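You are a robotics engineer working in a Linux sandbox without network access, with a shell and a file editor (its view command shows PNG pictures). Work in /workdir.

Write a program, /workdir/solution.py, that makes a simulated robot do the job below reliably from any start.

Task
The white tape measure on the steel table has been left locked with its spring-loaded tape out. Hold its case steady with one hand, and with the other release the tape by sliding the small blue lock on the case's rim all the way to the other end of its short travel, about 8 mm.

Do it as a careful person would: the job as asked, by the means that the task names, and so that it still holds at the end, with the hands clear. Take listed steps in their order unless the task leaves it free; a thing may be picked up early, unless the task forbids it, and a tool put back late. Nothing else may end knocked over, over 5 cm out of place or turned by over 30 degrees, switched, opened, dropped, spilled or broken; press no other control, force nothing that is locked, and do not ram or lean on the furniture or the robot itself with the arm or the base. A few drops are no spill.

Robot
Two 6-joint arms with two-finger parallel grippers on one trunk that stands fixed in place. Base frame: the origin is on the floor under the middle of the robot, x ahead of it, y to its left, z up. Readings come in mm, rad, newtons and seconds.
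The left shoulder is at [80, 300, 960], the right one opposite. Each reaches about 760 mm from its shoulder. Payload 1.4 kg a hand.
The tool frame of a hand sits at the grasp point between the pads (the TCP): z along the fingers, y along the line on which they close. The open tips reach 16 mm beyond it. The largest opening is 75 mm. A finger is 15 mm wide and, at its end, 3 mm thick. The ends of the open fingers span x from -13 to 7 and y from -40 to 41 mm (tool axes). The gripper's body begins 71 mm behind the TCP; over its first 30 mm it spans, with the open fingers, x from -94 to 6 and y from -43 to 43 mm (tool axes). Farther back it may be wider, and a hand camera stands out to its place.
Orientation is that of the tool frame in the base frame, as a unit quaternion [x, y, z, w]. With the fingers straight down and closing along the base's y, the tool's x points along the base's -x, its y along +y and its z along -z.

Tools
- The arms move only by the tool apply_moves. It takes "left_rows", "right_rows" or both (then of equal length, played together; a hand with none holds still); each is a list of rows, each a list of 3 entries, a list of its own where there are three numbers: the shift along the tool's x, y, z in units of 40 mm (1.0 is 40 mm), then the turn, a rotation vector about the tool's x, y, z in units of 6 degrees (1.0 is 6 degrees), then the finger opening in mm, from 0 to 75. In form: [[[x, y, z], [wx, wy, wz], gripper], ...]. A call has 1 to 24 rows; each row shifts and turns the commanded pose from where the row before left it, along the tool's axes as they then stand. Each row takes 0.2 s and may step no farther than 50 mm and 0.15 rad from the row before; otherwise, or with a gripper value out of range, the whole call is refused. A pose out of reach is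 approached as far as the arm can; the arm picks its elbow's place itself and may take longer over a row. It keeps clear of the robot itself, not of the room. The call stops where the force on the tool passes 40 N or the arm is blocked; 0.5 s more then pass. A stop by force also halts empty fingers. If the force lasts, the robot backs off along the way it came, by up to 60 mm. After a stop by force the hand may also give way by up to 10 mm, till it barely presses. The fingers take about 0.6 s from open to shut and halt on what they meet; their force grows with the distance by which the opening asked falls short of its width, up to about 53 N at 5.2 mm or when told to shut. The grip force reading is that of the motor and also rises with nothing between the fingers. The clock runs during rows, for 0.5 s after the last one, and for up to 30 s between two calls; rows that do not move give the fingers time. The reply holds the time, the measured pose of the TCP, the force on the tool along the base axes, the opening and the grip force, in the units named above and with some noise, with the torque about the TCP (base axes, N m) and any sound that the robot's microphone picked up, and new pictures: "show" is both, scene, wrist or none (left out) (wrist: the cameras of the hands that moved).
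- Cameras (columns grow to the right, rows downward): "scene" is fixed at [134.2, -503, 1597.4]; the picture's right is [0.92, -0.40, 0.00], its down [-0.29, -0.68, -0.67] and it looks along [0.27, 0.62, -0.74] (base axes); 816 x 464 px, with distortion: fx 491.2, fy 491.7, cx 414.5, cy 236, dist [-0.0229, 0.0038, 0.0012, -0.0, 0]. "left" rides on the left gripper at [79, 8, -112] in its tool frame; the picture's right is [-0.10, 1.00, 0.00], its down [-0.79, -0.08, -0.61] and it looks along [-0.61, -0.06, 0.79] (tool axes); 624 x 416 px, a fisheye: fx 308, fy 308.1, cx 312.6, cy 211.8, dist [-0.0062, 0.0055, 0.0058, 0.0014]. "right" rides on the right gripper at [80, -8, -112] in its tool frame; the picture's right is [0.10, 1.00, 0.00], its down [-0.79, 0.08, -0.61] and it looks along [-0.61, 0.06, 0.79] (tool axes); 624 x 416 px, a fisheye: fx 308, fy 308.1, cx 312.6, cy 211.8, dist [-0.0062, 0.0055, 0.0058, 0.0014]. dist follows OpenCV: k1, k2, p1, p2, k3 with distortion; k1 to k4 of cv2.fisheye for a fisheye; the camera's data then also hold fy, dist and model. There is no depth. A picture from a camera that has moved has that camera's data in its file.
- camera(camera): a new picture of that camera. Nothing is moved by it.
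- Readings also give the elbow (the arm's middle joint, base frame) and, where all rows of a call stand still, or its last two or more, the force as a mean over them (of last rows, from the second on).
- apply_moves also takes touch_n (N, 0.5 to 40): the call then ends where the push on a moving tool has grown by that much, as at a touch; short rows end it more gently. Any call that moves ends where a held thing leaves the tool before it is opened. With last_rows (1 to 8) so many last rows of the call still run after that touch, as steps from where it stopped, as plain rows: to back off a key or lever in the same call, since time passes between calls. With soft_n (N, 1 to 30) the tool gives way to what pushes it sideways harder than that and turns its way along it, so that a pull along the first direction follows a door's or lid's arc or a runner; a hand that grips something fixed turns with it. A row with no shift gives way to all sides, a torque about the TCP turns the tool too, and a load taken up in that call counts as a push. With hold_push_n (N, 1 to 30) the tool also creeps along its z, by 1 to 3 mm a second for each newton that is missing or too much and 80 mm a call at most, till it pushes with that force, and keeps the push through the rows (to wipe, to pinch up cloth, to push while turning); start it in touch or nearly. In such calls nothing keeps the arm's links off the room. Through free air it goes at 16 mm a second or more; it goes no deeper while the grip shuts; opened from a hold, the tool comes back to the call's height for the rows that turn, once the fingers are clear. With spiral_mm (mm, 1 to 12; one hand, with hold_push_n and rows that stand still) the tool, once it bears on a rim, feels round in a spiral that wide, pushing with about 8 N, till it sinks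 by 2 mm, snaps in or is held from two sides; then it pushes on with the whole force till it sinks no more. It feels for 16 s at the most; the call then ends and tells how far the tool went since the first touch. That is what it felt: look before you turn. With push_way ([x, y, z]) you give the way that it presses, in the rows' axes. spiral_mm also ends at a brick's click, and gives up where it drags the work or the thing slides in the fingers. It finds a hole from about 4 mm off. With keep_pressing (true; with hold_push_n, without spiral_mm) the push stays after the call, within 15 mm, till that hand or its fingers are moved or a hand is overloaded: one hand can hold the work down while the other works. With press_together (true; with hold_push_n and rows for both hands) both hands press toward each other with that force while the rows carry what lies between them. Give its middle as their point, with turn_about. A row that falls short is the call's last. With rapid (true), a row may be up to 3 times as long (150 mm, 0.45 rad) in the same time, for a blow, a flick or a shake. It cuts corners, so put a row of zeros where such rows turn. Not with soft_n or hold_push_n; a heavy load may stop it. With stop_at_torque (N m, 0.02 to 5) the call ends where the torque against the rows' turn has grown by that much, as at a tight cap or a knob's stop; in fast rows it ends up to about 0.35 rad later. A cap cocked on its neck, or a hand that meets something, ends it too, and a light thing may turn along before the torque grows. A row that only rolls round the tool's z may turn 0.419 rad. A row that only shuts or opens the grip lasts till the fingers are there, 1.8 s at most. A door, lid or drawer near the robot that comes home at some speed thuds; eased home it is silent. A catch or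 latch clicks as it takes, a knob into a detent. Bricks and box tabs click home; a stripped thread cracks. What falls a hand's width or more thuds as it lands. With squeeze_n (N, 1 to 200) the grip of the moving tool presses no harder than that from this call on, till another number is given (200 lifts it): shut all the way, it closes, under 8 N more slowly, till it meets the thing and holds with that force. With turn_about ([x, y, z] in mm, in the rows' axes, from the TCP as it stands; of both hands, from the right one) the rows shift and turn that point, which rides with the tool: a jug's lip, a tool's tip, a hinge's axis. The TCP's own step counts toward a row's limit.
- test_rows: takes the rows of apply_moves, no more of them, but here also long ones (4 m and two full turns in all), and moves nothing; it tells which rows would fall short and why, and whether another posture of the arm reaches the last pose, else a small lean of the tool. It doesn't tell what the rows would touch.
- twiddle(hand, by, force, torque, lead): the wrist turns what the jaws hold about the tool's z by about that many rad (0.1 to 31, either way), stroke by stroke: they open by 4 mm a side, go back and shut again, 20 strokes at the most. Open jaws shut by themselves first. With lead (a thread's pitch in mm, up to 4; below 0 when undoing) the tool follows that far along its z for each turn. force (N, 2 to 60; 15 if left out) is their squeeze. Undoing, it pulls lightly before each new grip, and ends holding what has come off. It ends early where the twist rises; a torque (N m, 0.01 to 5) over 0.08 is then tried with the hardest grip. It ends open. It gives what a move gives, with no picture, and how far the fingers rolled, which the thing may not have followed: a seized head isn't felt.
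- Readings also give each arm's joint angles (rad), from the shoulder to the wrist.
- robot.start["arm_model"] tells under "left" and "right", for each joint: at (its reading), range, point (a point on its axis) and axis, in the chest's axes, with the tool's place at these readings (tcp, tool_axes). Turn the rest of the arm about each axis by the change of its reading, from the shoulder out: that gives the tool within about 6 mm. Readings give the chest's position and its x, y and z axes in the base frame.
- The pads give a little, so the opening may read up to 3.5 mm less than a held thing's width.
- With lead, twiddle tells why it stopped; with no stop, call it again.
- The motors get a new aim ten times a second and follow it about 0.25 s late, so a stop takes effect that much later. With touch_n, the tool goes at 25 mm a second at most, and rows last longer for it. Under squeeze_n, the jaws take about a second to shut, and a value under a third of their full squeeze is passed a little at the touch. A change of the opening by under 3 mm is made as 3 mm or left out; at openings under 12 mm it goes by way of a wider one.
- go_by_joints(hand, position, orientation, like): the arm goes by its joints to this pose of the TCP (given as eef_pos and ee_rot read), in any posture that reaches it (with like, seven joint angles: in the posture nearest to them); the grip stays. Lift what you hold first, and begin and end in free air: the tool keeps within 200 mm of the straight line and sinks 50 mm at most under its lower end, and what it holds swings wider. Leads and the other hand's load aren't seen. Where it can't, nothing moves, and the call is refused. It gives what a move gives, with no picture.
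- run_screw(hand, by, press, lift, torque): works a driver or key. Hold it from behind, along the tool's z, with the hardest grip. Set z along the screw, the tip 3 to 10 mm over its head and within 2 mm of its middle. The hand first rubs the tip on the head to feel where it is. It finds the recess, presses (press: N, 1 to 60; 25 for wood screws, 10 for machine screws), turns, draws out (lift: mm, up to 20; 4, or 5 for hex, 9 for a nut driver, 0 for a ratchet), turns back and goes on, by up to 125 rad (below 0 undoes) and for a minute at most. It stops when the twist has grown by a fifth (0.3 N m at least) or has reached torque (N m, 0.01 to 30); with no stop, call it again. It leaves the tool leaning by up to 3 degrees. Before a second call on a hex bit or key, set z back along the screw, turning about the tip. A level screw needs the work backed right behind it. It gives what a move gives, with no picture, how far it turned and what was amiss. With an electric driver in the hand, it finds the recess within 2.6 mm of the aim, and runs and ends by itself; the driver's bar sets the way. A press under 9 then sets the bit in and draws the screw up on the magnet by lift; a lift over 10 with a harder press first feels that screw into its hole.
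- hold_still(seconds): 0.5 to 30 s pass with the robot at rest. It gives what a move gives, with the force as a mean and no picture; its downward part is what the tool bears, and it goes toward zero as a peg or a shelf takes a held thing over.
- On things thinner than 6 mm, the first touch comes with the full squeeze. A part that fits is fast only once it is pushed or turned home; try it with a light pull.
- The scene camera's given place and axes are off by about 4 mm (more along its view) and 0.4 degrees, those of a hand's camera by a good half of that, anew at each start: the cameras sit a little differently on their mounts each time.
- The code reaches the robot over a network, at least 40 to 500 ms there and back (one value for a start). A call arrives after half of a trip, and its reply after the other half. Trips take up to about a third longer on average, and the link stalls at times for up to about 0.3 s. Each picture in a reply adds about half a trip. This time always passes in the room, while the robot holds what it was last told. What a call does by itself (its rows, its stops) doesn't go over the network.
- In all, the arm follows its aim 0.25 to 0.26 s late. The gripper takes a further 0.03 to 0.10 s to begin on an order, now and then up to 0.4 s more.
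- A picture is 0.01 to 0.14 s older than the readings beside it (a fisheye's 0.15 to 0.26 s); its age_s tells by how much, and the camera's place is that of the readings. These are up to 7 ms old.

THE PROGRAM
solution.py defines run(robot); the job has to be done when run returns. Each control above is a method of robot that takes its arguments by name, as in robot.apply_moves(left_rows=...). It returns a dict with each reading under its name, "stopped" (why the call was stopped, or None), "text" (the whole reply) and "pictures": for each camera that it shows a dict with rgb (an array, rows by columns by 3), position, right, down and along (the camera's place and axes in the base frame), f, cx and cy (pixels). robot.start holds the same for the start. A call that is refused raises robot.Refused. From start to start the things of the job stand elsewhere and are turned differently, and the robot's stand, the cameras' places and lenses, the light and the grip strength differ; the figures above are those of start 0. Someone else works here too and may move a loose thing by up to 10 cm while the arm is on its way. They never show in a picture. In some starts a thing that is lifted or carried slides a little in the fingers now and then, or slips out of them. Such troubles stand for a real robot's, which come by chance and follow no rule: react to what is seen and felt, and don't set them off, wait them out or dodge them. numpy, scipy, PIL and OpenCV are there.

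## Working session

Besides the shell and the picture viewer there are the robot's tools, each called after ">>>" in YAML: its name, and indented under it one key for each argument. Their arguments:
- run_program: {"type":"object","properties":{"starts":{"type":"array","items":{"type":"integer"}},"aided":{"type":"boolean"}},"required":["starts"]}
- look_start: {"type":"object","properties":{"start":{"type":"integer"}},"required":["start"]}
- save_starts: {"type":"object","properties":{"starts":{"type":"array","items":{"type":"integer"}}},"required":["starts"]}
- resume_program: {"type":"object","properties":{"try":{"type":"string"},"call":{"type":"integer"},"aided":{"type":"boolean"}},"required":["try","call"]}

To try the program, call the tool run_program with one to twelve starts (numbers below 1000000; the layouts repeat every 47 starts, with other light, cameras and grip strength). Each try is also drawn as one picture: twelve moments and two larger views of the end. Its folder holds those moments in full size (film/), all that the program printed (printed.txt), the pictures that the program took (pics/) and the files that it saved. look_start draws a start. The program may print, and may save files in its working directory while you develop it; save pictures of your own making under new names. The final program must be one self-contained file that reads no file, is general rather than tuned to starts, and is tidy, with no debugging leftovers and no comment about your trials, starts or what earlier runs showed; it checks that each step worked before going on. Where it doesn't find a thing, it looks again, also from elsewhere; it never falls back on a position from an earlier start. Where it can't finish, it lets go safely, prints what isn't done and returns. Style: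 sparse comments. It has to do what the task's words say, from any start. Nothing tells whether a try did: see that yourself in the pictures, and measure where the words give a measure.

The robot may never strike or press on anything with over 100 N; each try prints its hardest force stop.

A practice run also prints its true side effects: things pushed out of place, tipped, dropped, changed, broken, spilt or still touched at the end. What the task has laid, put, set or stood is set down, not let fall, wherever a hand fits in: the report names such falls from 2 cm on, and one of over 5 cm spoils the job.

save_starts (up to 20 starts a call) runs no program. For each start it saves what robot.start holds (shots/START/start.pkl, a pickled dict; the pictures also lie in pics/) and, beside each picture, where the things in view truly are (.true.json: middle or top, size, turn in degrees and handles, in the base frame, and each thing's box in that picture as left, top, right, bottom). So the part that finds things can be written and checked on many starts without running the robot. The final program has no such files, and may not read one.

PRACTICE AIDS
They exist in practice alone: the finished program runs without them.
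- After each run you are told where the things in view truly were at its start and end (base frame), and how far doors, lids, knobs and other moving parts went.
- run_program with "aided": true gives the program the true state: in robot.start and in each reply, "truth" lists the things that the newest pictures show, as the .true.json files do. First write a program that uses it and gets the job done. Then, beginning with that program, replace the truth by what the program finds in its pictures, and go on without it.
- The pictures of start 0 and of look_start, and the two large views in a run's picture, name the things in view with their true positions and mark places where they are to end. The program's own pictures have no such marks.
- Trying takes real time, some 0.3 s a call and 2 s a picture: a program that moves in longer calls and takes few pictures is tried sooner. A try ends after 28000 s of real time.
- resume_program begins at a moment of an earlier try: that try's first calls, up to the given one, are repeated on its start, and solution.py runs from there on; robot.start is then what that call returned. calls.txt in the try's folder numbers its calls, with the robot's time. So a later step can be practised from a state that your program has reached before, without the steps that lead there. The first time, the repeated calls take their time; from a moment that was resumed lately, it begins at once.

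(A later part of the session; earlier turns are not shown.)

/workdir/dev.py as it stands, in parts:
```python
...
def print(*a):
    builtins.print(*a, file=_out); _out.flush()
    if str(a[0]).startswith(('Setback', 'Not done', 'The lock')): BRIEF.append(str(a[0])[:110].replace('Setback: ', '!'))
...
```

```bash
cd /workdir && cat src/e_job.py dev.py lg.sh
```

```text
# The job

ATTEMPTS = 6
AWKWARD, MOST_NUDGES = 6.5, 2
FORCE_STEP, MOST_FORCE = 1., 16.
THINNEST = 10.  # mm between the fingers while they have the lock
DONE_WITHIN = 1.25  # mm of the lock's travel


class Job:
    def __init__(self, robot):
        self.robot = robot
        self.arms = {}
        self.arms.update({hand: Arm(robot, hand, self.arms.values()) for hand in SIDE})
        self.order = list(self.arms.values())
        self.misses = self.nudges = 0
        self.shunned = []
        self.left = TRAVEL
        self.moved_at = None

    def cases(self):
        return {hand: arm.case for hand, arm in self.arms.items()}

    def travel(self, arm, goal):
        """Move between two postures in free air, over the tape measure and round the other arm."""
        other = next(a for a in self.arms.values() if a is not arm)
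        obstacle = body_balls(other.hand, other.q, other.opening)
        t = np.linspace(0, 1, 41)[:, None]
        paths = []
        for aside, lift in grid((0, .15, .35), (0, .12, .25, .45)):
            path = arm.q + (goal - arm.q) * t - np.sin(np.pi * t) * [aside, lift, 0, 0, 0, 0]
            centres, radii = body_balls(arm.hand, path, arm.opening)
            room, low = gap((centres[:, None], radii), obstacle)[:, 0], (centres[..., 2] - radii).min(1)
            clear = min(room.min() - min(20, room[0], room[-1]), low.min() - min(TABLE_Z + 70, low[0], low[-1]))
            paths.append((min(clear + 2, 0) - aside - lift, path))
        path = max(paths, key=lambda x: x[0])[1]
        arm.move(goal, path[5:-1:5], 35.)

    def hover(self, pose):
        arm = self.arms[pose.hand]
        self.travel(arm, arm.posture(pose.p, pose.R, HOVER))
        return arm

    def go_home(self):
        for arm in self.order:
            arm.sag = np.zeros(6)
            self.travel(arm, arm.home)
            arm.grip(75)
            arm.view()

    def views_of_table(self):
        if self.misses < 2:
            for _ in range(2):
                yield View(self.robot.camera(camera='scene')['pictures']['scene'])
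        for x, y in ((400, 120), (430, -30), (350, 330)):
            for arm in self.order:
                self.travel(arm, inverse(arm.hand, [x, -SIDE[arm.hand] * y, 1060], np.diag([-1., 1, -1]))[0][0])
                view = arm.view()
                self.travel(arm, arm.home)
                yield view

    def survey(self):
        middle, turns = np.array([560, 60, TABLE_Z + HALF[2]]), np.radians(np.arange(0, 360, 6))
        for view in self.views_of_table():
            guess = search_case(view, middle, np.eye(3), 350, turns)[0]
            if guess.score > .45:
                fit = fit_case(view, guess, guess.R, (.3, .3, 10, .5), (3, 2, 2, 1.5))
                for arm in self.order:
                    arm.case = SimpleNamespace(p=fit.p, R=rotz(yaw_of(fit.R)))
                return
        raise Setback("the tape measure wasn't found")

    def first_look(self, pose):
        """Find the case from well off this pose and then from just over it, as the readings err with the posture."""
        arm = self.arms[pose.hand]
        p = -115 * pose.R[:, 2]
        self.travel(arm, arm.posture(p, pose.R, max(95 - lowest_tip(p, pose.R), 0)))
        self.misses += 1
        arm.look(60)
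        self.misses = 0
        self.hover(pose).look(25)
        return arm

    def nudge(self, pose):
        """Push the case a little way over the table with the shut fingers."""
        arm = self.first_look(pose)
        arm.opening, arm.down = 0., True
        for height, within in ((35, 8), (0, 5)):
            arm.reach(pose.p, pose.R, -8 * UP, within, height)
        before = arm.case
        for way in np.arange(STAND_OFF, STAND_OFF + NUDGE + 12, 6):
            p, R = before.p + before.R @ (pose.p - way * pose.normal), before.R @ pose.R
            arm.move(inverse(arm.hand, p, R)[0][0], step=6.)
            self.nudges += way == STAND_OFF
            arm.look(20)
            self.note(way=way, shift=arm.case.p - before.p, turn=np.degrees(angle_between(arm.case.R, before.R)))
            if not near(arm.case, before, NUDGE - 3, 20):
                break
        arm.move(inverse(arm.hand, p + STAND_OFF * before.R @ pose.normal, R)[0][0], step=10.)
        self.let_go()

    def choose(self):
        """Plan for both hands, each after its own look; a case that lies too awkwardly for them is first pushed nearer."""
        self.go_home()
        self.survey()
        cost, hold, slide = plan(self.cases(), self.shunned)
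        self.note(cost=cost)
        if np.isfinite(cost) and (cost < AWKWARD + 2 or self.nudges):
            slider = self.first_look(slide)
            self.travel(slider, slider.home)
            self.order.sort(key=lambda arm: arm is slider)
            self.first_look(hold)
            cost, hold, slide = plan(self.cases(), self.shunned, hold, slide)
            self.note(cost=cost)
        if np.isinf(cost) or cost > AWKWARD and not self.nudges:
            after, pose = plan_nudge(self.cases())
            self.note(after=after)
            if after < cost - 2 and self.nudges < MOST_NUDGES:
                self.note(nudge=pose)
                self.go_home()
                self.nudge(pose)
                return self.choose()
        if np.isinf(cost):
            raise Setback("the hands can't both reach the tape measure")
        self.order = [self.arms[slide.hand], self.arms[hold.hand]]
        self.travel(self.order[0], self.order[0].home)
        return hold, slide

    def press(self, hold, down, brace=0.):
        arm = self.arms[hold.hand]
        force = min(brace, BRACE * down) * AHEAD - down * UP
        return -arm.push(arm.posture(hold.p, hold.R), hold.foot, force)[2]

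    def hold(self, hold):
        """Set the fingers on the case's top and press it to the table; gives the force."""
        arm = self.hover(hold)
        arm.look(25)
        arm.opening, arm.down = float(hold.opening), True
        for height, within in ((28, 10), (8, 4)):
            arm.reach(hold.p, hold.R, -8 * UP, within, height)
        arm.settle(arm.posture(hold.p, hold.R, -2), -8 * UP)
        for wanted in (4, 12, PRESS):
            down = self.press(hold, wanted)
            arm.look()
            miss = arm.on_case(hold.foot) - hold.point
            self.note(press=down, miss=miss, lag=np.linalg.norm(arm.aim[0] - arm.p))
            if abs(miss[2] + 1.5) > 3.5 or np.linalg.norm(miss) > 12:
                raise Setback("the hand isn't on top of the case")
        return down

    def pinch(self, hold, slide):
        """Bring the open fingers round the lock, close to the case's wall, and shut them on it."""
        slider, holder = self.order
        self.hover(slide).look(20)
        cost, held, slide = plan(self.cases(), self.shunned, hold, slide, holder.q)
        if np.isinf(cost):
            raise Setback('the holding hand leaves no way to the lock')
        self.note(slide=slide, room=held.room)
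        self.hover(slide).look(20)
        self.shunned.append(slide)
        slider.opening, slider.down = float(slide.opening), True
        p, way = slide.p - (TRAVEL - self.left) * AHEAD, unit(slide.R[:, 2] - .25 * OUT)
        for back, run_up, within, height in ((22, 8, 4, 22), (22, 8, 2, 0), (0, 18, (2.5, 1.6, 2.5), 0)):
            slider.reach(p - back * way, slide.R, run_up * way, within, height)
            self.note(miss=slider.on_case(TIP) - (p - back * way + slide.R @ TIP))
        slider.grip(0)
        slider.look()
        self.note(miss=slider.on_case(TIP) - (p + slide.R @ TIP), width=slider.width, expected=slide.opening - 2 * PLAY)
        if not THINNEST < slider.width < slide.opening - PLAY:
            raise Setback("the lock isn't between the fingers")
        return slide

    def slide(self, hold, down, slide):
        """Draw the lock along, harder whenever it stands still and braced by the holding hand, till it is at its stop."""
        arm = self.order[0]
        before, p, R, start, width = arm.case, arm.p, arm.R, arm.on_case(TIP), arm.width
        point = R.T @ (before.p + before.R @ (LOCK_AT - (TRAVEL - self.left) * AHEAD) - p)
        closing = slide.R[:, 1] * np.sign(slide.R[0, 1])
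        most_weight = .6 * bearable(arm.hand, arm.q[None], point, -UP)[0]
        force, gone, off = 2, 0, 0 * AHEAD
        while force < MOST_FORCE:
            weight = np.clip(2.5 * force - .6 * down - 2, 0, most_weight)
            posture = inverse(arm.hand, p + off[0] * before.R[:, 0], R)[0][0]
            arm.squeeze = max(SQUEEZE, 1.2 * force + 2)
            arm.push(posture, point, -force * AHEAD - weight * UP)
            with suppress(Unreachable):
                self.press(hold, down, .6 * (force - 1))
            left = arm.look()
            off = arm.on_case(TIP) - start
            last, gone = gone, ((width - arm.width) / 2 - off @ closing) / closing[0]
            self.note(force=force, weight=weight, gone=gone, left=str(left), off=off, shift=arm.case.p - before.p, lag=np.linalg.norm(arm.aim[0] - arm.p), width=arm.width)
            if not near(arm.case, before, 14, 8):
                raise Setback('the case slipped')
            if -off[0] > TRAVEL + 6 or np.linalg.norm(off[1:]) > 8 or arm.width < THINNEST:
                raise Setback('the fingers slipped off the lock')
            if gone > last + .8:
                self.moved_at = force
            elif self.moved_at and force >= self.moved_at + np.interp(self.left - gone, (.7, 2.5, TRAVEL), (1, 3, 6)):
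                return
            else:
                force += FORCE_STEP

    def withdraw(self, hold, down, slide):
        arm = self.order[0]
        with suppress(Setback):
            self.press(hold, down)
        arm.squeeze = SQUEEZE
        arm.push(arm.q, TIP, 0 * UP)
        arm.grip(slide.opening + 2)
        p, along = arm.on_case(0 * TIP), slide.R[:, 2]
        for back, out in ((6, 8), (24, 8)):
            arm.move(arm.posture(p - back * along + out * OUT, slide.R), step=15.)
        self.note(left=str(arm.look()))

    def let_go(self):
        for arm in self.order:
            if arm.down:
                with suppress(Setback, self.robot.Refused):
                    arm.push(arm.q, TIP, 0 * UP)
                with suppress(Setback, self.robot.Refused):
                    arm.move(raised(arm.hand, arm.q, HOVER)[0])
                    arm.down = False

    def check(self):
        """How far the lock still has to go, as seen with both hands clear of the case."""
        self.go_home()
        for (cost, q), arm in sorted(((lookout(arm.hand, arm.case), arm) for arm in self.order), key=lambda x: x[0][0]):
            if np.isfinite(cost):
                self.travel(arm, q)
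                left = arm.look(40)
                self.travel(arm, arm.home)
                if left is not None:
                    return left
        raise Setback("the lock can't be seen")

    def attempt(self):
        try:
            hold, slide = self.choose()
            self.note(hold=hold, slide=slide)
            down = self.hold(hold)
            try:
                slide = self.pinch(hold, slide)
                self.slide(hold, down, slide)
            except Setback as why:
                print(f'Setback: {why}.')
            if self.order[0].down:
                self.withdraw(hold, down, self.shunned[-1])
        finally:
            self.let_go()
        self.left = self.check()
        if self.left > DONE_WITHIN:
            raise Setback(f'the lock is {self.left:.0f} mm short of its stop')


def run(robot):
    job = Job(robot)
    for _ in range(ATTEMPTS):
        try:
            job.attempt()
            print('The lock is at the other end and the tape is released.')
            return
        except (Setback, robot.Refused) as why:
            print(f'Setback: {why}.')
    print("Not done: the lock isn't known to be at the other end.")


import pickle, json, builtins
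_out = open('log.txt', 'w'); BRIEF = []
def print(*a):
    builtins.print(*a, file=_out); _out.flush()
    if str(a[0]).startswith(('Setback', 'Not done', 'The lock')): BRIEF.append(str(a[0])[:110].replace('Setback: ', '!'))
np.set_printoptions(precision=2, suppress=True, linewidth=220)
LOG = []
STATE = dict(truth=None, t=0, force={})
class Spy:
    def __init__(s, robot): s.robot = robot; s.start = robot.start; s.Refused = robot.Refused
    def __getattr__(s, name):
        def call(**kw):
            r = getattr(s.robot, name)(**kw)
            if r.get('truth'): STATE['truth'] = r['truth']
            if 't' in r: STATE['t'] = r['t']
            for h in SIDE:
                if h + '_contact_force' in r: STATE['force'][h] = np.array(r[h + '_contact_force'])
            if r.get('stopped'): print('  stopped:', r['stopped'])
            if name == 'test_rows':
                if 'every row' not in r['text']: print('  test>', r['text'][:300])
            elif name != 'camera':
                for l in r['text'].split('\n'):
                    if not l.startswith(('t:', 'left_', 'right_', 'chest', 'left joints', 'right joints', 'stops so far')): print('  >', l[:200])
            return r
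        return call
def _truth():
    return ' '.join(f"{x['centre'][:2]} {x['yaw']}" if 'yaw' in x else f"lock {x['now']}" for x in STATE['truth'] or [] if x['name'].endswith('measure') or 'lock' in x['name'])
_look = Arm.look
def look(s, *a, **k):
    prior = s.case; ok = False; left = None
    try:
        left = _look(s, *a, **k); ok = True
        return left
    finally:
        f = s.fit
        import sys
        tag = sys._getframe(1).f_code.co_name
        if tag == 'reach': tag = sys._getframe(2).f_code.co_name
        print(len(LOG), '%.0fs' % STATE['t'], s.hand[0], tag, 'ok' if ok else 'FAIL', f.edges, f.label, 'case', f.p.round(1), '%.1f' % np.degrees(yaw_of(f.R)), 'tilt', np.degrees(f.R[:2, 2]).round(1), 'tip', s.on_case(TIP).round(1), 'F', (s.case.R.T @ STATE['force'].get(s.hand, UP)).round(0), 'L', left, '|', _truth())
        v = s.seen
        if tag == 'check': BRIEF.append(f'L={left}')
        LOG.append(dict(tag=tag, hand=s.hand, ok=ok, lens=v.lens, eye=v.eye, axes=v.axes, fit=(f.p, f.R), prior=(prior.p, prior.R), p=s.p, R=s.R, width=s.width, truth=STATE['truth']))
Arm.look = look
MOVES = []
_settle = Arm.settle
def settle(s, q, *a, **k):
    q0, c0 = s.q, s.aimed()
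    _settle(s, q, *a, **k)
    MOVES.append((s.hand, q0, c0, q, s.aimed(), s.q, s.sag))
Arm.settle = settle
def note(s, **kw):
    if 'press' in kw: STATE['N'] = kw['press']
    if 'expected' in kw: BRIEF.append('N%.0f looks %d miss %s w%.0f/%.0f:' % (STATE['N'], len(LOG), kw['miss'].round(1).tolist(), kw['width'], kw['expected']))
    if 'gone' in kw and (kw['gone'] > .8 or kw['force'] > 14): BRIEF.append('%d>%.1f' % (kw['force'], kw['gone']))
    for k, v in kw.items():
        if isinstance(v, SimpleNamespace): print('   ', k, v.hand, {a: np.round(b, 2).tolist() for a, b in vars(v).items() if a not in ('hand', 'R')}, 'z', v.R[:, 2], 'x', v.R[:, 0])
    print('      ', *[f'{k}={np.round(v, 1) if not isinstance(v, str) else v}' for k, v in kw.items() if not isinstance(v, SimpleNamespace)])
Job.note = note
_init = Job.__init__
def init(s, robot):
    _init(s, robot); STATE['job'] = s
Job.__init__ = init
_run = run
def run(robot):
    try: _run(Spy(robot))
    finally:
        for a in STATE['job'].arms.values(): print('mount', a.hand, [(e.round(1).tolist(), round(float(s), 2)) for e, s in a.mounts])
        builtins.print(' '.join(BRIEF))
        pickle.dump(LOG, open('log.pkl', 'wb')); pickle.dump(MOVES, open('moves.pkl', 'wb'))
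ATTEMPTS = 2
#!/bin/bash
# lg.sh RUN from to : compact log
python3 - "$@" <<'P'
import sys,re
L=open(f'/workdir/runs/{sys.argv[1]}/log.txt').read().split('\n'); a,b=int(sys.argv[2]),int(sys.argv[3]); cur=0; out=[]
for l in L:
    m=re.match(r'(\d+) \d+s ',l)
    if m: cur=int(m[1])
    if not a<=cur<=b or not l.strip() or l.startswith(('mount','  stopped')): continue
    l=re.sub(r'\[\s+','[',re.sub(r'\s+',' ',l)).replace("'","").replace(' L None','').replace(' left=None','').replace('. ',' ').replace('.]',']')
    if m: out.append(re.sub(r'^(\d+) \d+s',r'\1',l).replace(' ok','').replace('case ',''))
    elif out and re.match(r' (force|miss|press|left|room)',l): out[-1]+=' ##'+re.sub(r' (off|shift)=\[.*?\]','',l)
    else: out.append(l[:260])
print('\n'.join(out))
P
```

```bash
cd /workdir && cp -r src src_v5 && cat t24.py t8.py && ls runs | tail -30 && ./lg.sh $(ls runs | grep -E '^025' | grep -E '48' | head -1) 0 40
```

```text
import pickle,glob,sys,json
from multiprocessing import Pool
for f in ('a_geo','b_vis'): exec(open(f'src/{f}.py').read())
np.set_printoptions(precision=1,suppress=True,linewidth=200)
def scene(s):
    st=pickle.load(open(f'shots/{s}/start.pkl','rb')); v=View(st['pictures']['scene'])
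    T=json.load(open(f'shots/{s}/pics/000_scene.true.json')); T=T if isinstance(T,list) else T.get('things',T)
    y=[x['yaw'] for x in T if x['name'].endswith('measure')][0]
    g=search_case(v,np.array([560,60,885.]),np.eye(3),350,np.radians(np.arange(0,360,6)))[0]
    F=[fit_case(v,SimpleNamespace(p=g.p,R=R),R,(.3,.3,10,.5),(3,2,2,1.5)) for R in (g.R,g.R@rotz(np.pi))]
    ok=abs((np.degrees(yaw_of(g.R))-y+180)%360-180)<20
    return '%d%s:%d/%d'%(s,'' if ok else '*FLIP',F[0].edges,F[1].edges)
def wrist(f):
    out=[]
    for e in pickle.load(open(f,'rb')):
        if e['tag']=='check' and e['ok']:
            v=View(e['lens']); v.eye,v.axes=e['eye'],e['axes']; p,R=e['fit']
            F=[fit_case(v,SimpleNamespace(p=p,R=Q),Q,(5,5,7,8)) for Q in (R,R@rotz(np.pi))]
            out.append('%d/%d'%(F[0].edges,F[1].edges))
    return f.split('/')[1]+' '+' '.join(out)
with Pool(2) as P:
    print(*P.map(scene,range(60)))
    print(*P.map(wrist,sorted(glob.glob('runs/02[25]*/log.pkl'))),sep=' | ')
import pickle,time,sys
from multiprocessing import Pool
for f in ('a_geo','b_vis','c_plan'): exec(open(f'src/{f}.py').read())
np.set_printoptions(precision=2,suppress=True,linewidth=200)
lay=pickle.load(open('lay.pkl','rb'))
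def one(s):
    c,y=lay[s]; case=SimpleNamespace(p=c,R=rotz(np.radians(y))); t0=time.time()
    _,H,S=plan(dict(left=case,right=case))
    if H is None: return f'{s} NONE {c} {y} '+str({h:(len(slide_poses(h,case)['cost']),len(hold_poses(h,case)['cost'])) for h in SIDE})
    sp=lambda a: inverse(a.hand,*forward(a.hand,a.q))[1][0]
    return ' '.join(map(str,(s,'n%3d'%((y+90)%360),S.hand[0],'c %.1f'%S.cost,'z',S.R[:,2],'xy %.1f'%S.R[1,0],'tip',(S.p+S.R@TIP).round(),'ov %.1f lift %.1f'%(S.overlap,S.lift),'sp %.0f'%sp(S),'| H c %.1f'%H.cost,int(H.opening),H.point[:2],'tilt %.0f'%np.degrees(np.arccos(-H.R[2,2])),'sp %.0f'%sp(H),'N %.0f'%H.press,'room %.0f'%H.room)))
with Pool(2) as P:
    for r in P.imap(one,[int(a) for a in sys.argv[1:]] or range(47)): print(r,flush=True)
018_start7
019_start18
019_start2
019_start29
019_start30
019_start35
019_start5
020_start18
020_start35
021_start18
022_start18
022_start30
022_start41
022_start46
022_start5
022_start7
023_start46
024_start46
025_start46
025_start47
025_start48
025_start49
025_start50
025_start51
025_start53
025_start55
025_start56
025_start57
025_start58
025_start59
 cost=4.9
0 r first_look 162 37 [565.3 -108.5 889.2] -93.3 tilt [-3.4 0.5] tip [84.4 -17.4 124 ] F [-1 -3 1] | [561.0, -106.0] -94.0 lock 8.0
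1 r first_look 98 37 [561.5 -106.5 885.9] -93.2 tilt [-3.7 0.2] tip [16.4 61.6 73.1] F [-1 -8 -0] | [561.0, -106.0] -94.0 lock 8.0
2 l first_look 173 55 [562.3 -115.8 900.5] -93.0 tilt [-2.2 1.7] tip [-61.6 -45.5 110.9] F [-2 -5 -1] | [561.0, -106.0] -94.0 lock 8.0
3 l first_look 157 59 [559.8 -117.5 897.6] -93.4 tilt [-2.3 2 ] tip [-13.4 21.1 96.8] F [-5 -10 -2] | [561.0, -106.0] -94.0 lock 8.0
 cost=3.7
 hold left {room: 28.07, cost: 1.72, p: [-22.42, 8.97, 34.61], q: [0.52, 0.98, 0.85, 0.56, 1.3, 1.44], foot: [-6.0, 3.0, 16.0], press: 8.51, point: [-20.0, 18.0, 20.0], opening: 0.0} z [0.51 0.43 -0.75] x [0.73 -0.67 0.12]
 slide right {cost: 1.87, p: [28.96, 46.27, 7.46], q: [0.02, 1.1, 0.89, 0.58, 0.53, 0.48], opening: 34.35, overlap: 4.47, lift: 0.0} z [-0.88 0.19 -0.44] x [-0.17 -0.98 -0.08]
4 l hold 150 60 [561.1 -116.3 898.7] -93.1 tilt [-2.4 1.7] tip [-11.9 18.9 93.9] F [-2 -3 0] | [561.0, -106.0] -94.0 lock 8.0
5 l hold 156 57 [559.2 -115.6 897.4] -93.1 tilt [-2.4 1.7] tip [-12.6 19.5 44.6] F [2 6 1] | [561.0, -106.0] -94.0 lock 8.0
6 l hold 154 60 [559.1 -115.3 897.8] -93.1 tilt [-2.4 1.7] tip [-14.7 17.2 31.9] F [-1 -3 0] | [561.0, -106.0] -94.0 lock 8.0
7 l hold 138 47 [558.8 -114.8 896.9] -93.1 tilt [-2.3 1.7] tip [-14.9 15.2 21.2] F [4 8 3] | [561.0, -106.0] -94.0 lock 8.0 ## press=4.0 miss=[-0.6 -0.6 -1.4] lag=33.7
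8 l hold 136 46 [558.2 -113.6 893.3] -93.0 tilt [-1.9 1.5] tip [-14.9 15.1 21.2] F [-3 -9 7] | [561.0, -106.0] -94.0 lock 8.0 ## press=8.3 miss=[-0.7 -0.8 -1.4] lag=72.6
9 l hold 139 49 [559.3 -113.2 893.8] -93.0 tilt [-2.1 1.5] tip [-15 15 21.2] F [3 4 9] | [561.0, -106.0] -94.0 lock 8.0 ## press=8.3 miss=[-0.7 -0.8 -1.4] lag=77.1
10 r pinch 100 46 [561.2 -106.3 886.4] -93.0 tilt [-3.6 0.1] tip [15.9 57.9 69.1] F [-0 -7 0] | [561.0, -106.0] -94.0 lock 8.0
 slide right {cost: 1.92, p: [28.96, 46.27, 7.46], q: [0.02, 1.11, 0.87, 0.59, 0.53, 0.48], opening: 34.35, overlap: 4.47, lift: 0.0} z [-0.88 0.19 -0.44] x [-0.17 -0.98 -0.08] ## room=28.9
11 r pinch 103 48 [561.3 -106.6 886.1] -93.1 tilt [-3.5 0.1] tip [15.3 57.3 70.6] F [0 -6 -0] | [561.0, -106.0] -94.0 lock 8.0
12 r pinch 119 48 [559.4 -106.2 886.8] -93.1 tilt [-3.6 0.2] tip [34.7 54.5 33.7] F [2 1 -2] | [561.0, -106.0] -94.0 lock 8.0 ## miss=[0.2 3.8 23.5]
13 r pinch 112 33 [557.7 -106.1 886.3] -93.0 tilt [-3.5 0.2] tip [33.7 52.8 10.6] F [2 6 -1] | [561.0, -106.0] -94.0 lock 8.0
14 r pinch 113 34 [557.9 -105.9 886.6] -92.9 tilt [-3.5 -0 ] tip [35.1 49.8 8.3] F [2 7 -0] | [561.0, -106.0] -94.0 lock 8.0
15 r pinch 116 37 [558.1 -106.5 885.7] -92.9 tilt [-3.5 0.1] tip [35.4 51.3 13 ] F [2 5 0] | [561.0, -106.0] -94.0 lock 8.0
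16 r pinch 101 24 [557.9 -105.5 886.6] -92.8 tilt [-3.6 -0.2] tip [34.6 48.9 5.9] F [0 5 -1] | [561.0, -106.0] -94.0 lock 8.0
Setback: the right hand doesnt settle where it should.
17 r withdraw 113 41 [559.5 -109.1 885.6] -93.2 tilt [-3.4 0.1] tip [51.4 51.9 19.1] F [1 5 0] | [561.0, -106.0] -94.0 lock 8.0

18 r check 144 60 [563.6 -99.1 892.4] -92.5 tilt [-2.2 -0.6] tip [23.9 1 75.2] F [-0 -0 1] | [561.0, -106.0] -94.0 lock 8.0
19 l check 149 60 [561.1 -117.4 900.6] -93.2 tilt [-1.9 2.4] tip [-50.4 -28.2 108.4] F [-2 -3 -0] L 7.75 | [561.0, -106.0] -94.0 lock 8.0
Setback: the lock is 8 mm short of its stop.
 cost=7.4
20 r first_look 168 44 [566 -108.2 890.5] -93.5 tilt [-3.3 0.6] tip [76.3 -25.2 120.6] F [-1 -6 -1] | [561.0, -106.0] -94.0 lock 8.0
21 r first_look 91 34 [562.6 -105.4 886.3] -92.9 tilt [-3.8 0.2] tip [17 62.2 74.8] F [1 -9 -1] | [561.0, -106.0] -94.0 lock 8.0
22 l first_look 183 54 [561.7 -115.5 897.9] -93.3 tilt [-2.5 1.4] tip [-75.8 -26.4 112.3] F [-1 -2 -0] | [561.0, -106.0] -94.0 lock 8.0
23 l first_look 165 60 [559.8 -114.9 897.2] -93.1 tilt [-2.2 1.6] tip [-13.2 8.2 94.5] F [-3 -7 -1] | [561.0, -106.0] -94.0 lock 8.0
 cost=6.2
 hold left {room: 28.65, cost: 1.72, p: [-27.19, 9.37, 33.22], q: [0.45, 1.0, 0.98, 0.32, 0.99, 1.4], foot: [-6.0, 3.0, 16.0], press: 8.63, point: [-20.0, 18.0, 20.0], opening: 0.0} z [0.73 0.34 -0.59] x [0.57 -0.79 0.25]
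 slide right {cost: 4.37, p: [26.19, 47.24, 8.88], q: [0.05, 1.06, 0.85, 0.68, 0.71, 0.44], opening: 36.27, overlap: 3.04, lift: 0.0} z [-0.79 0.23 -0.57] x [-0.18 -0.97 -0.13]
24 l hold 162 59 [560.5 -112.5 898.6] -92.9 tilt [-2.3 1.5] tip [-10.5 16.4 86.7] F [3 6 0] | [561.0, -106.0] -94.0 lock 8.0
25 l hold 170 60 [557.9 -113.3 897 ] -93.1 tilt [-2.2 1.5] tip [-17.5 18.9 51 ] F [-2 -4 1] | [561.0, -106.0] -94.0 lock 8.0
26 l hold 164 55 [556.8 -113.8 897.2] -93.2 tilt [-2.2 1.6] tip [-16.4 15.5 32 ] F [-1 -0 1] | [561.0, -106.0] -94.0 lock 8.0
27 l hold 159 50 [556.3 -112.9 894.3] -93.2 tilt [-1.9 1.1] tip [-15.1 15.2 22.2] F [-2 -7 2] | [561.0, -106.0] -94.0 lock 8.0 ## press=4.0 miss=[0.4 0.4 -1.6] lag=32.7
28 l hold 158 50 [557 -112.3 891.7] -93.1 tilt [-1.9 1 ] tip [-15.2 15.1 22.2] F [1 2 7] | [561.0, -106.0] -94.0 lock 8.0 ## press=8.3 miss=[0.2 0.2 -1.6] lag=73.8
29 l hold 159 50 [557.1 -112.4 892.1] -93.0 tilt [-1.8 1 ] tip [-15.2 15.1 22.2] F [-0 -0 8] | [561.0, -106.0] -94.0 lock 8.0 ## press=8.3 miss=[0.2 0.2 -1.6] lag=76.9
30 r pinch 88 37 [562.8 -106.6 886.8] -93.1 tilt [-3.5 0.1] tip [12.9 60 70.3] F [-0 2 1] | [561.0, -106.0] -94.0 lock 8.0
 slide right {cost: 4.39, p: [27.41, 46.9, 9.77], q: [0.05, 1.06, 0.85, 0.69, 0.71, 0.44], opening: 36.27, overlap: 3.03, lift: 0.0} z [-0.79 0.23 -0.57] x [-0.18 -0.97 -0.13] ## room=28.1
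31 r pinch 98 45 [563.2 -107.5 887.3] -93.2 tilt [-3.5 0.1] tip [13.2 58.2 69 ] F [-1 2 0] | [561.0, -106.0] -94.0 lock 8.0
32 r pinch 115 53 [560.6 -106.2 887.8] -93.0 tilt [-3.5 -0 ] tip [32.9 55 35.2] F [0 1 -0] | [561.0, -106.0] -94.0 lock 8.0 ## miss=[0.5 3.9 21.6]
33 r pinch 128 47 [559.1 -106.2 886.9] -92.8 tilt [-3.4 0.1] tip [33.3 50.6 9.9] F [0 8 -1] | [561.0, -106.0] -94.0 lock 8.0
34 r pinch 127 50 [559.8 -105.8 887.2] -93.0 tilt [-3.4 0.2] tip [32.4 50.9 15.2] F [-0 7 1] | [561.0, -106.0] -94.0 lock 8.0 ## miss=[0.1 -0.2 1.6]
35 r pinch 131 48 [558.5 -105.3 886.2] -92.8 tilt [-3.2 -0 ] tip [15.2 49.8 0.1] F [0 -3 2] | [561.0, -106.0] -94.0 lock 8.0 ## miss=[0.6 -0.7 -0.4]
36 r pinch 127 47 [558.4 -105.6 886.3] -92.8 tilt [-3.3 -0 ] tip [14.4 50.9 -1 ] F [1 2 1] | [561.0, -106.0] -94.0 lock 8.0 ## miss=[-0.1 0.4 -1.6] width=25.9 expected=26.3
37 r slide 129 49 [558.2 -105.2 886.7] -92.7 tilt [-3.3 -0.2] tip [14.5 50.9 -0.9] F [2 -3 -1] | [561.0, -106.0] -94.0 lock 7.9 ## force=2 weight=0.0 gone=0.0 lag=9.1 width=25.9
38 r slide 123 48 [558.1 -104.3 886.9] -92.5 tilt [-3.2 -0.2] tip [14.3 50.9 -0.9] F [3 6 1] | [561.0, -106.0] -94.0 lock 7.7 ## force=3.0 weight=0.5 gone=0.5 lag=11.6 width=25.6
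39 r slide 128 48 [558.7 -104.5 886.6] -92.5 tilt [-3.3 -0 ] tip [13.6 51 -0.9] F [4 8 3] | [561.0, -106.0] -94.0 lock 6.8 ## force=4.0 weight=3.0 gone=1.5 lag=19.7 width=25.4
40 r slide 130 50 [558.1 -104 886.2] -92.3 tilt [-3.2 -0.1] tip [13.5 50.9 -0.9] F [4 7 3] | [561.0, -106.0] -94.0 lock 6.7 ## force=4.0 weight=3.0 gone=1.5 lag=19.2 width=25.4
```

```bash
cd /workdir && cat > t26.py <<'E'
import pickle,sys
import numpy as np
np.set_printoptions(precision=0,suppress=True,linewidth=200)
M=pickle.load(open(f'runs/{sys.argv[1]}/moves.pkl','rb'))
for h,q0,c0,q,c,q1,sag in M:
    print(h[0],'want-from',(q-q0)*1e3,' aim-want',(c-q)*1e3,' got-want',(q1-q)*1e3,' aim-got',(c-q1)*1e3)
E
python3 t26.py 025_start48; cat t25.py | head -40
```

```text
l want-from [  1.  73. -11.  11.   5.  -0.]  aim-want [ 3. 12.  8. -6.  5.  3.]  got-want [ 1. 11. -1.  2.  4.  1.]  aim-got [ 2.  1.  9. -8.  1.  2.]
l want-from [ -0.   8.  30. -18.  -3.  -1.]  aim-want [ 2.  5.  8. -7.  2.  2.]  got-want [-4. -5.  6. -5. -6. -0.]  aim-got [ 6. 10.  2. -2.  9.  3.]
l want-from [ 3. 18. -3.  3.  5.  0.]  aim-want [ 4.  8.  5. -4.  6.  3.]  got-want [ 2. -4.  3. -1.  0. -2.]  aim-got [ 2. 12.  2. -3.  6.  5.]
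r want-from [-35. 108. -77. 112. -20. -59.]  aim-want [  3. -12.   8.  -6.   5.   3.]  got-want [  0. -12.  10.   2.  -2.  -2.]  aim-got [ 3. -0. -2. -8.  7.  5.]
r want-from [  1.  38.  14. -13.   2.   0.]  aim-want [ 3. -5.  2. -7.  6.  4.]  got-want [  1.  -3.   9. -15.  -2.   3.]  aim-got [ 2. -2. -7.  8.  8.  1.]
r want-from [-1. -6.  9.  7.  2. -3.]  aim-want [ 2. -3. -3.  1.  7.  2.]  got-want [-1.  6. -2.  3. -4. -2.]  aim-got [ 3. -9. -1. -2. 11.  4.]
r want-from [ 1.  0. -8.  3.  0.  1.]  aim-want [ 3. -7. -2. -1.  9.  3.]  got-want [-3. -0. -6.  6. -2. -3.]  aim-got [ 6. -6.  4. -6. 12.  6.]
r want-from [ 2.  2.  5. -5.  3.  1.]  aim-want [ 4. -7.  2. -4. 11.  5.]  got-want [  2.  -6.  26. -19.   2.   6.]  aim-got [  3.  -1. -24.  15.   9.  -1.]
l want-from [ -6.  52.  13. -13.  -3.   1.]  aim-want [ 3. 12.  8. -6.  5.  3.]  got-want [-3. -2.  8.  1. -0. -3.]  aim-got [ 6. 14.  0. -7.  5.  6.]
l want-from [ 6. 30.  5. -7. -0.  2.]  aim-want [ 5. 13.  3. -7.  5.  5.]  got-want [-2. -4.  7. -2. -6. -2.]  aim-got [ 6. 17. -4. -4. 11.  7.]
l want-from [ 3. 18. -2. -1.  3.  2.]  aim-want [ 6. 16. -1. -5.  9.  6.]  got-want [ 0.  3. -6.  5. -1. -0.]  aim-got [  5.  12.   5. -11.  10.   6.]
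r want-from [-36.  95. -71. 101. -23. -47.]  aim-want [  3. -12.   8.  -6.   5.   3.]  got-want [  1. -12.  22. -11.  -2.   4.]  aim-got [  2.  -0. -14.   5.   7.  -1.]
r want-from [ 2. 39.  3.  1.  0. -3.]  aim-want [ 3. -5.  0.  1.  6.  1.]  got-want [-2. -0. 17. -9. -2. -3.]  aim-got [  4.  -5. -17.   9.   9.   3.]
r want-from [ 2. -4. -7.  6.  3. -1.]  aim-want [ 4. -5. -8.  6.  8.  2.]  got-want [-0.  0. -6.  4. -4.  0.]  aim-got [ 4. -5. -2.  2. 11.  2.]
r want-from [ 34.   4.  53. -92.  24.  48.]  aim-want [ 4. 19. -4.  4. 10.  2.]  got-want [ 1.  0.  3.  7.  0. -6.]  aim-got [ 3. 18. -7. -3. 10.  8.]
import pickle,sys
for f in ('a_geo','b_vis'): exec(open(f'src/{f}.py').read())
np.set_printoptions(precision=2,suppress=True,linewidth=200)
L=pickle.load(open(f'runs/{sys.argv[1]}/log.pkl','rb'))
for i in [int(a) for a in sys.argv[2:]]:
    e=L[i]; T=[x for x in e['truth'] if x['name'].endswith('measure')][0]; tp,tR=np.array(T['centre']),rotz(np.radians(T['yaw']))
    p,R=e['fit']; n=''
    if not e['ok']:
        v=View(e['lens']); v.eye,v.axes=e['eye'],e['axes']; P,Q=e['prior']
        G=[(g,Q@Rot.from_rotvec(Q.T@[0,t,0],degrees=True).as_matrix()) for t in (0,5,10) for h in range(-90,-20,10) for g in search_case(v,P+h*UP,Q@Rot.from_rotvec(Q.T@[0,t,0],degrees=True).as_matrix(),50,np.radians([-4,0,4]),2)]
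        f=max((fit_case(v,g,Q,(5,5,5,10)) for g,Q in G),key=lambda f:f.edges); p,R=f.p,f.R; n=(f.edges,f.label,p,np.degrees(R[:2,2]))
    q=inverse(e['hand'],e['p'],e['R'])[0][0]; M=tR@R.T
    qt=inverse(e['hand'],tp+M@(e['p']-p),M@e['R'])[0][0]
    print(i,e['hand'][0],e['tag'][:5],q,np.degrees(qt-q).round(1),n)
```

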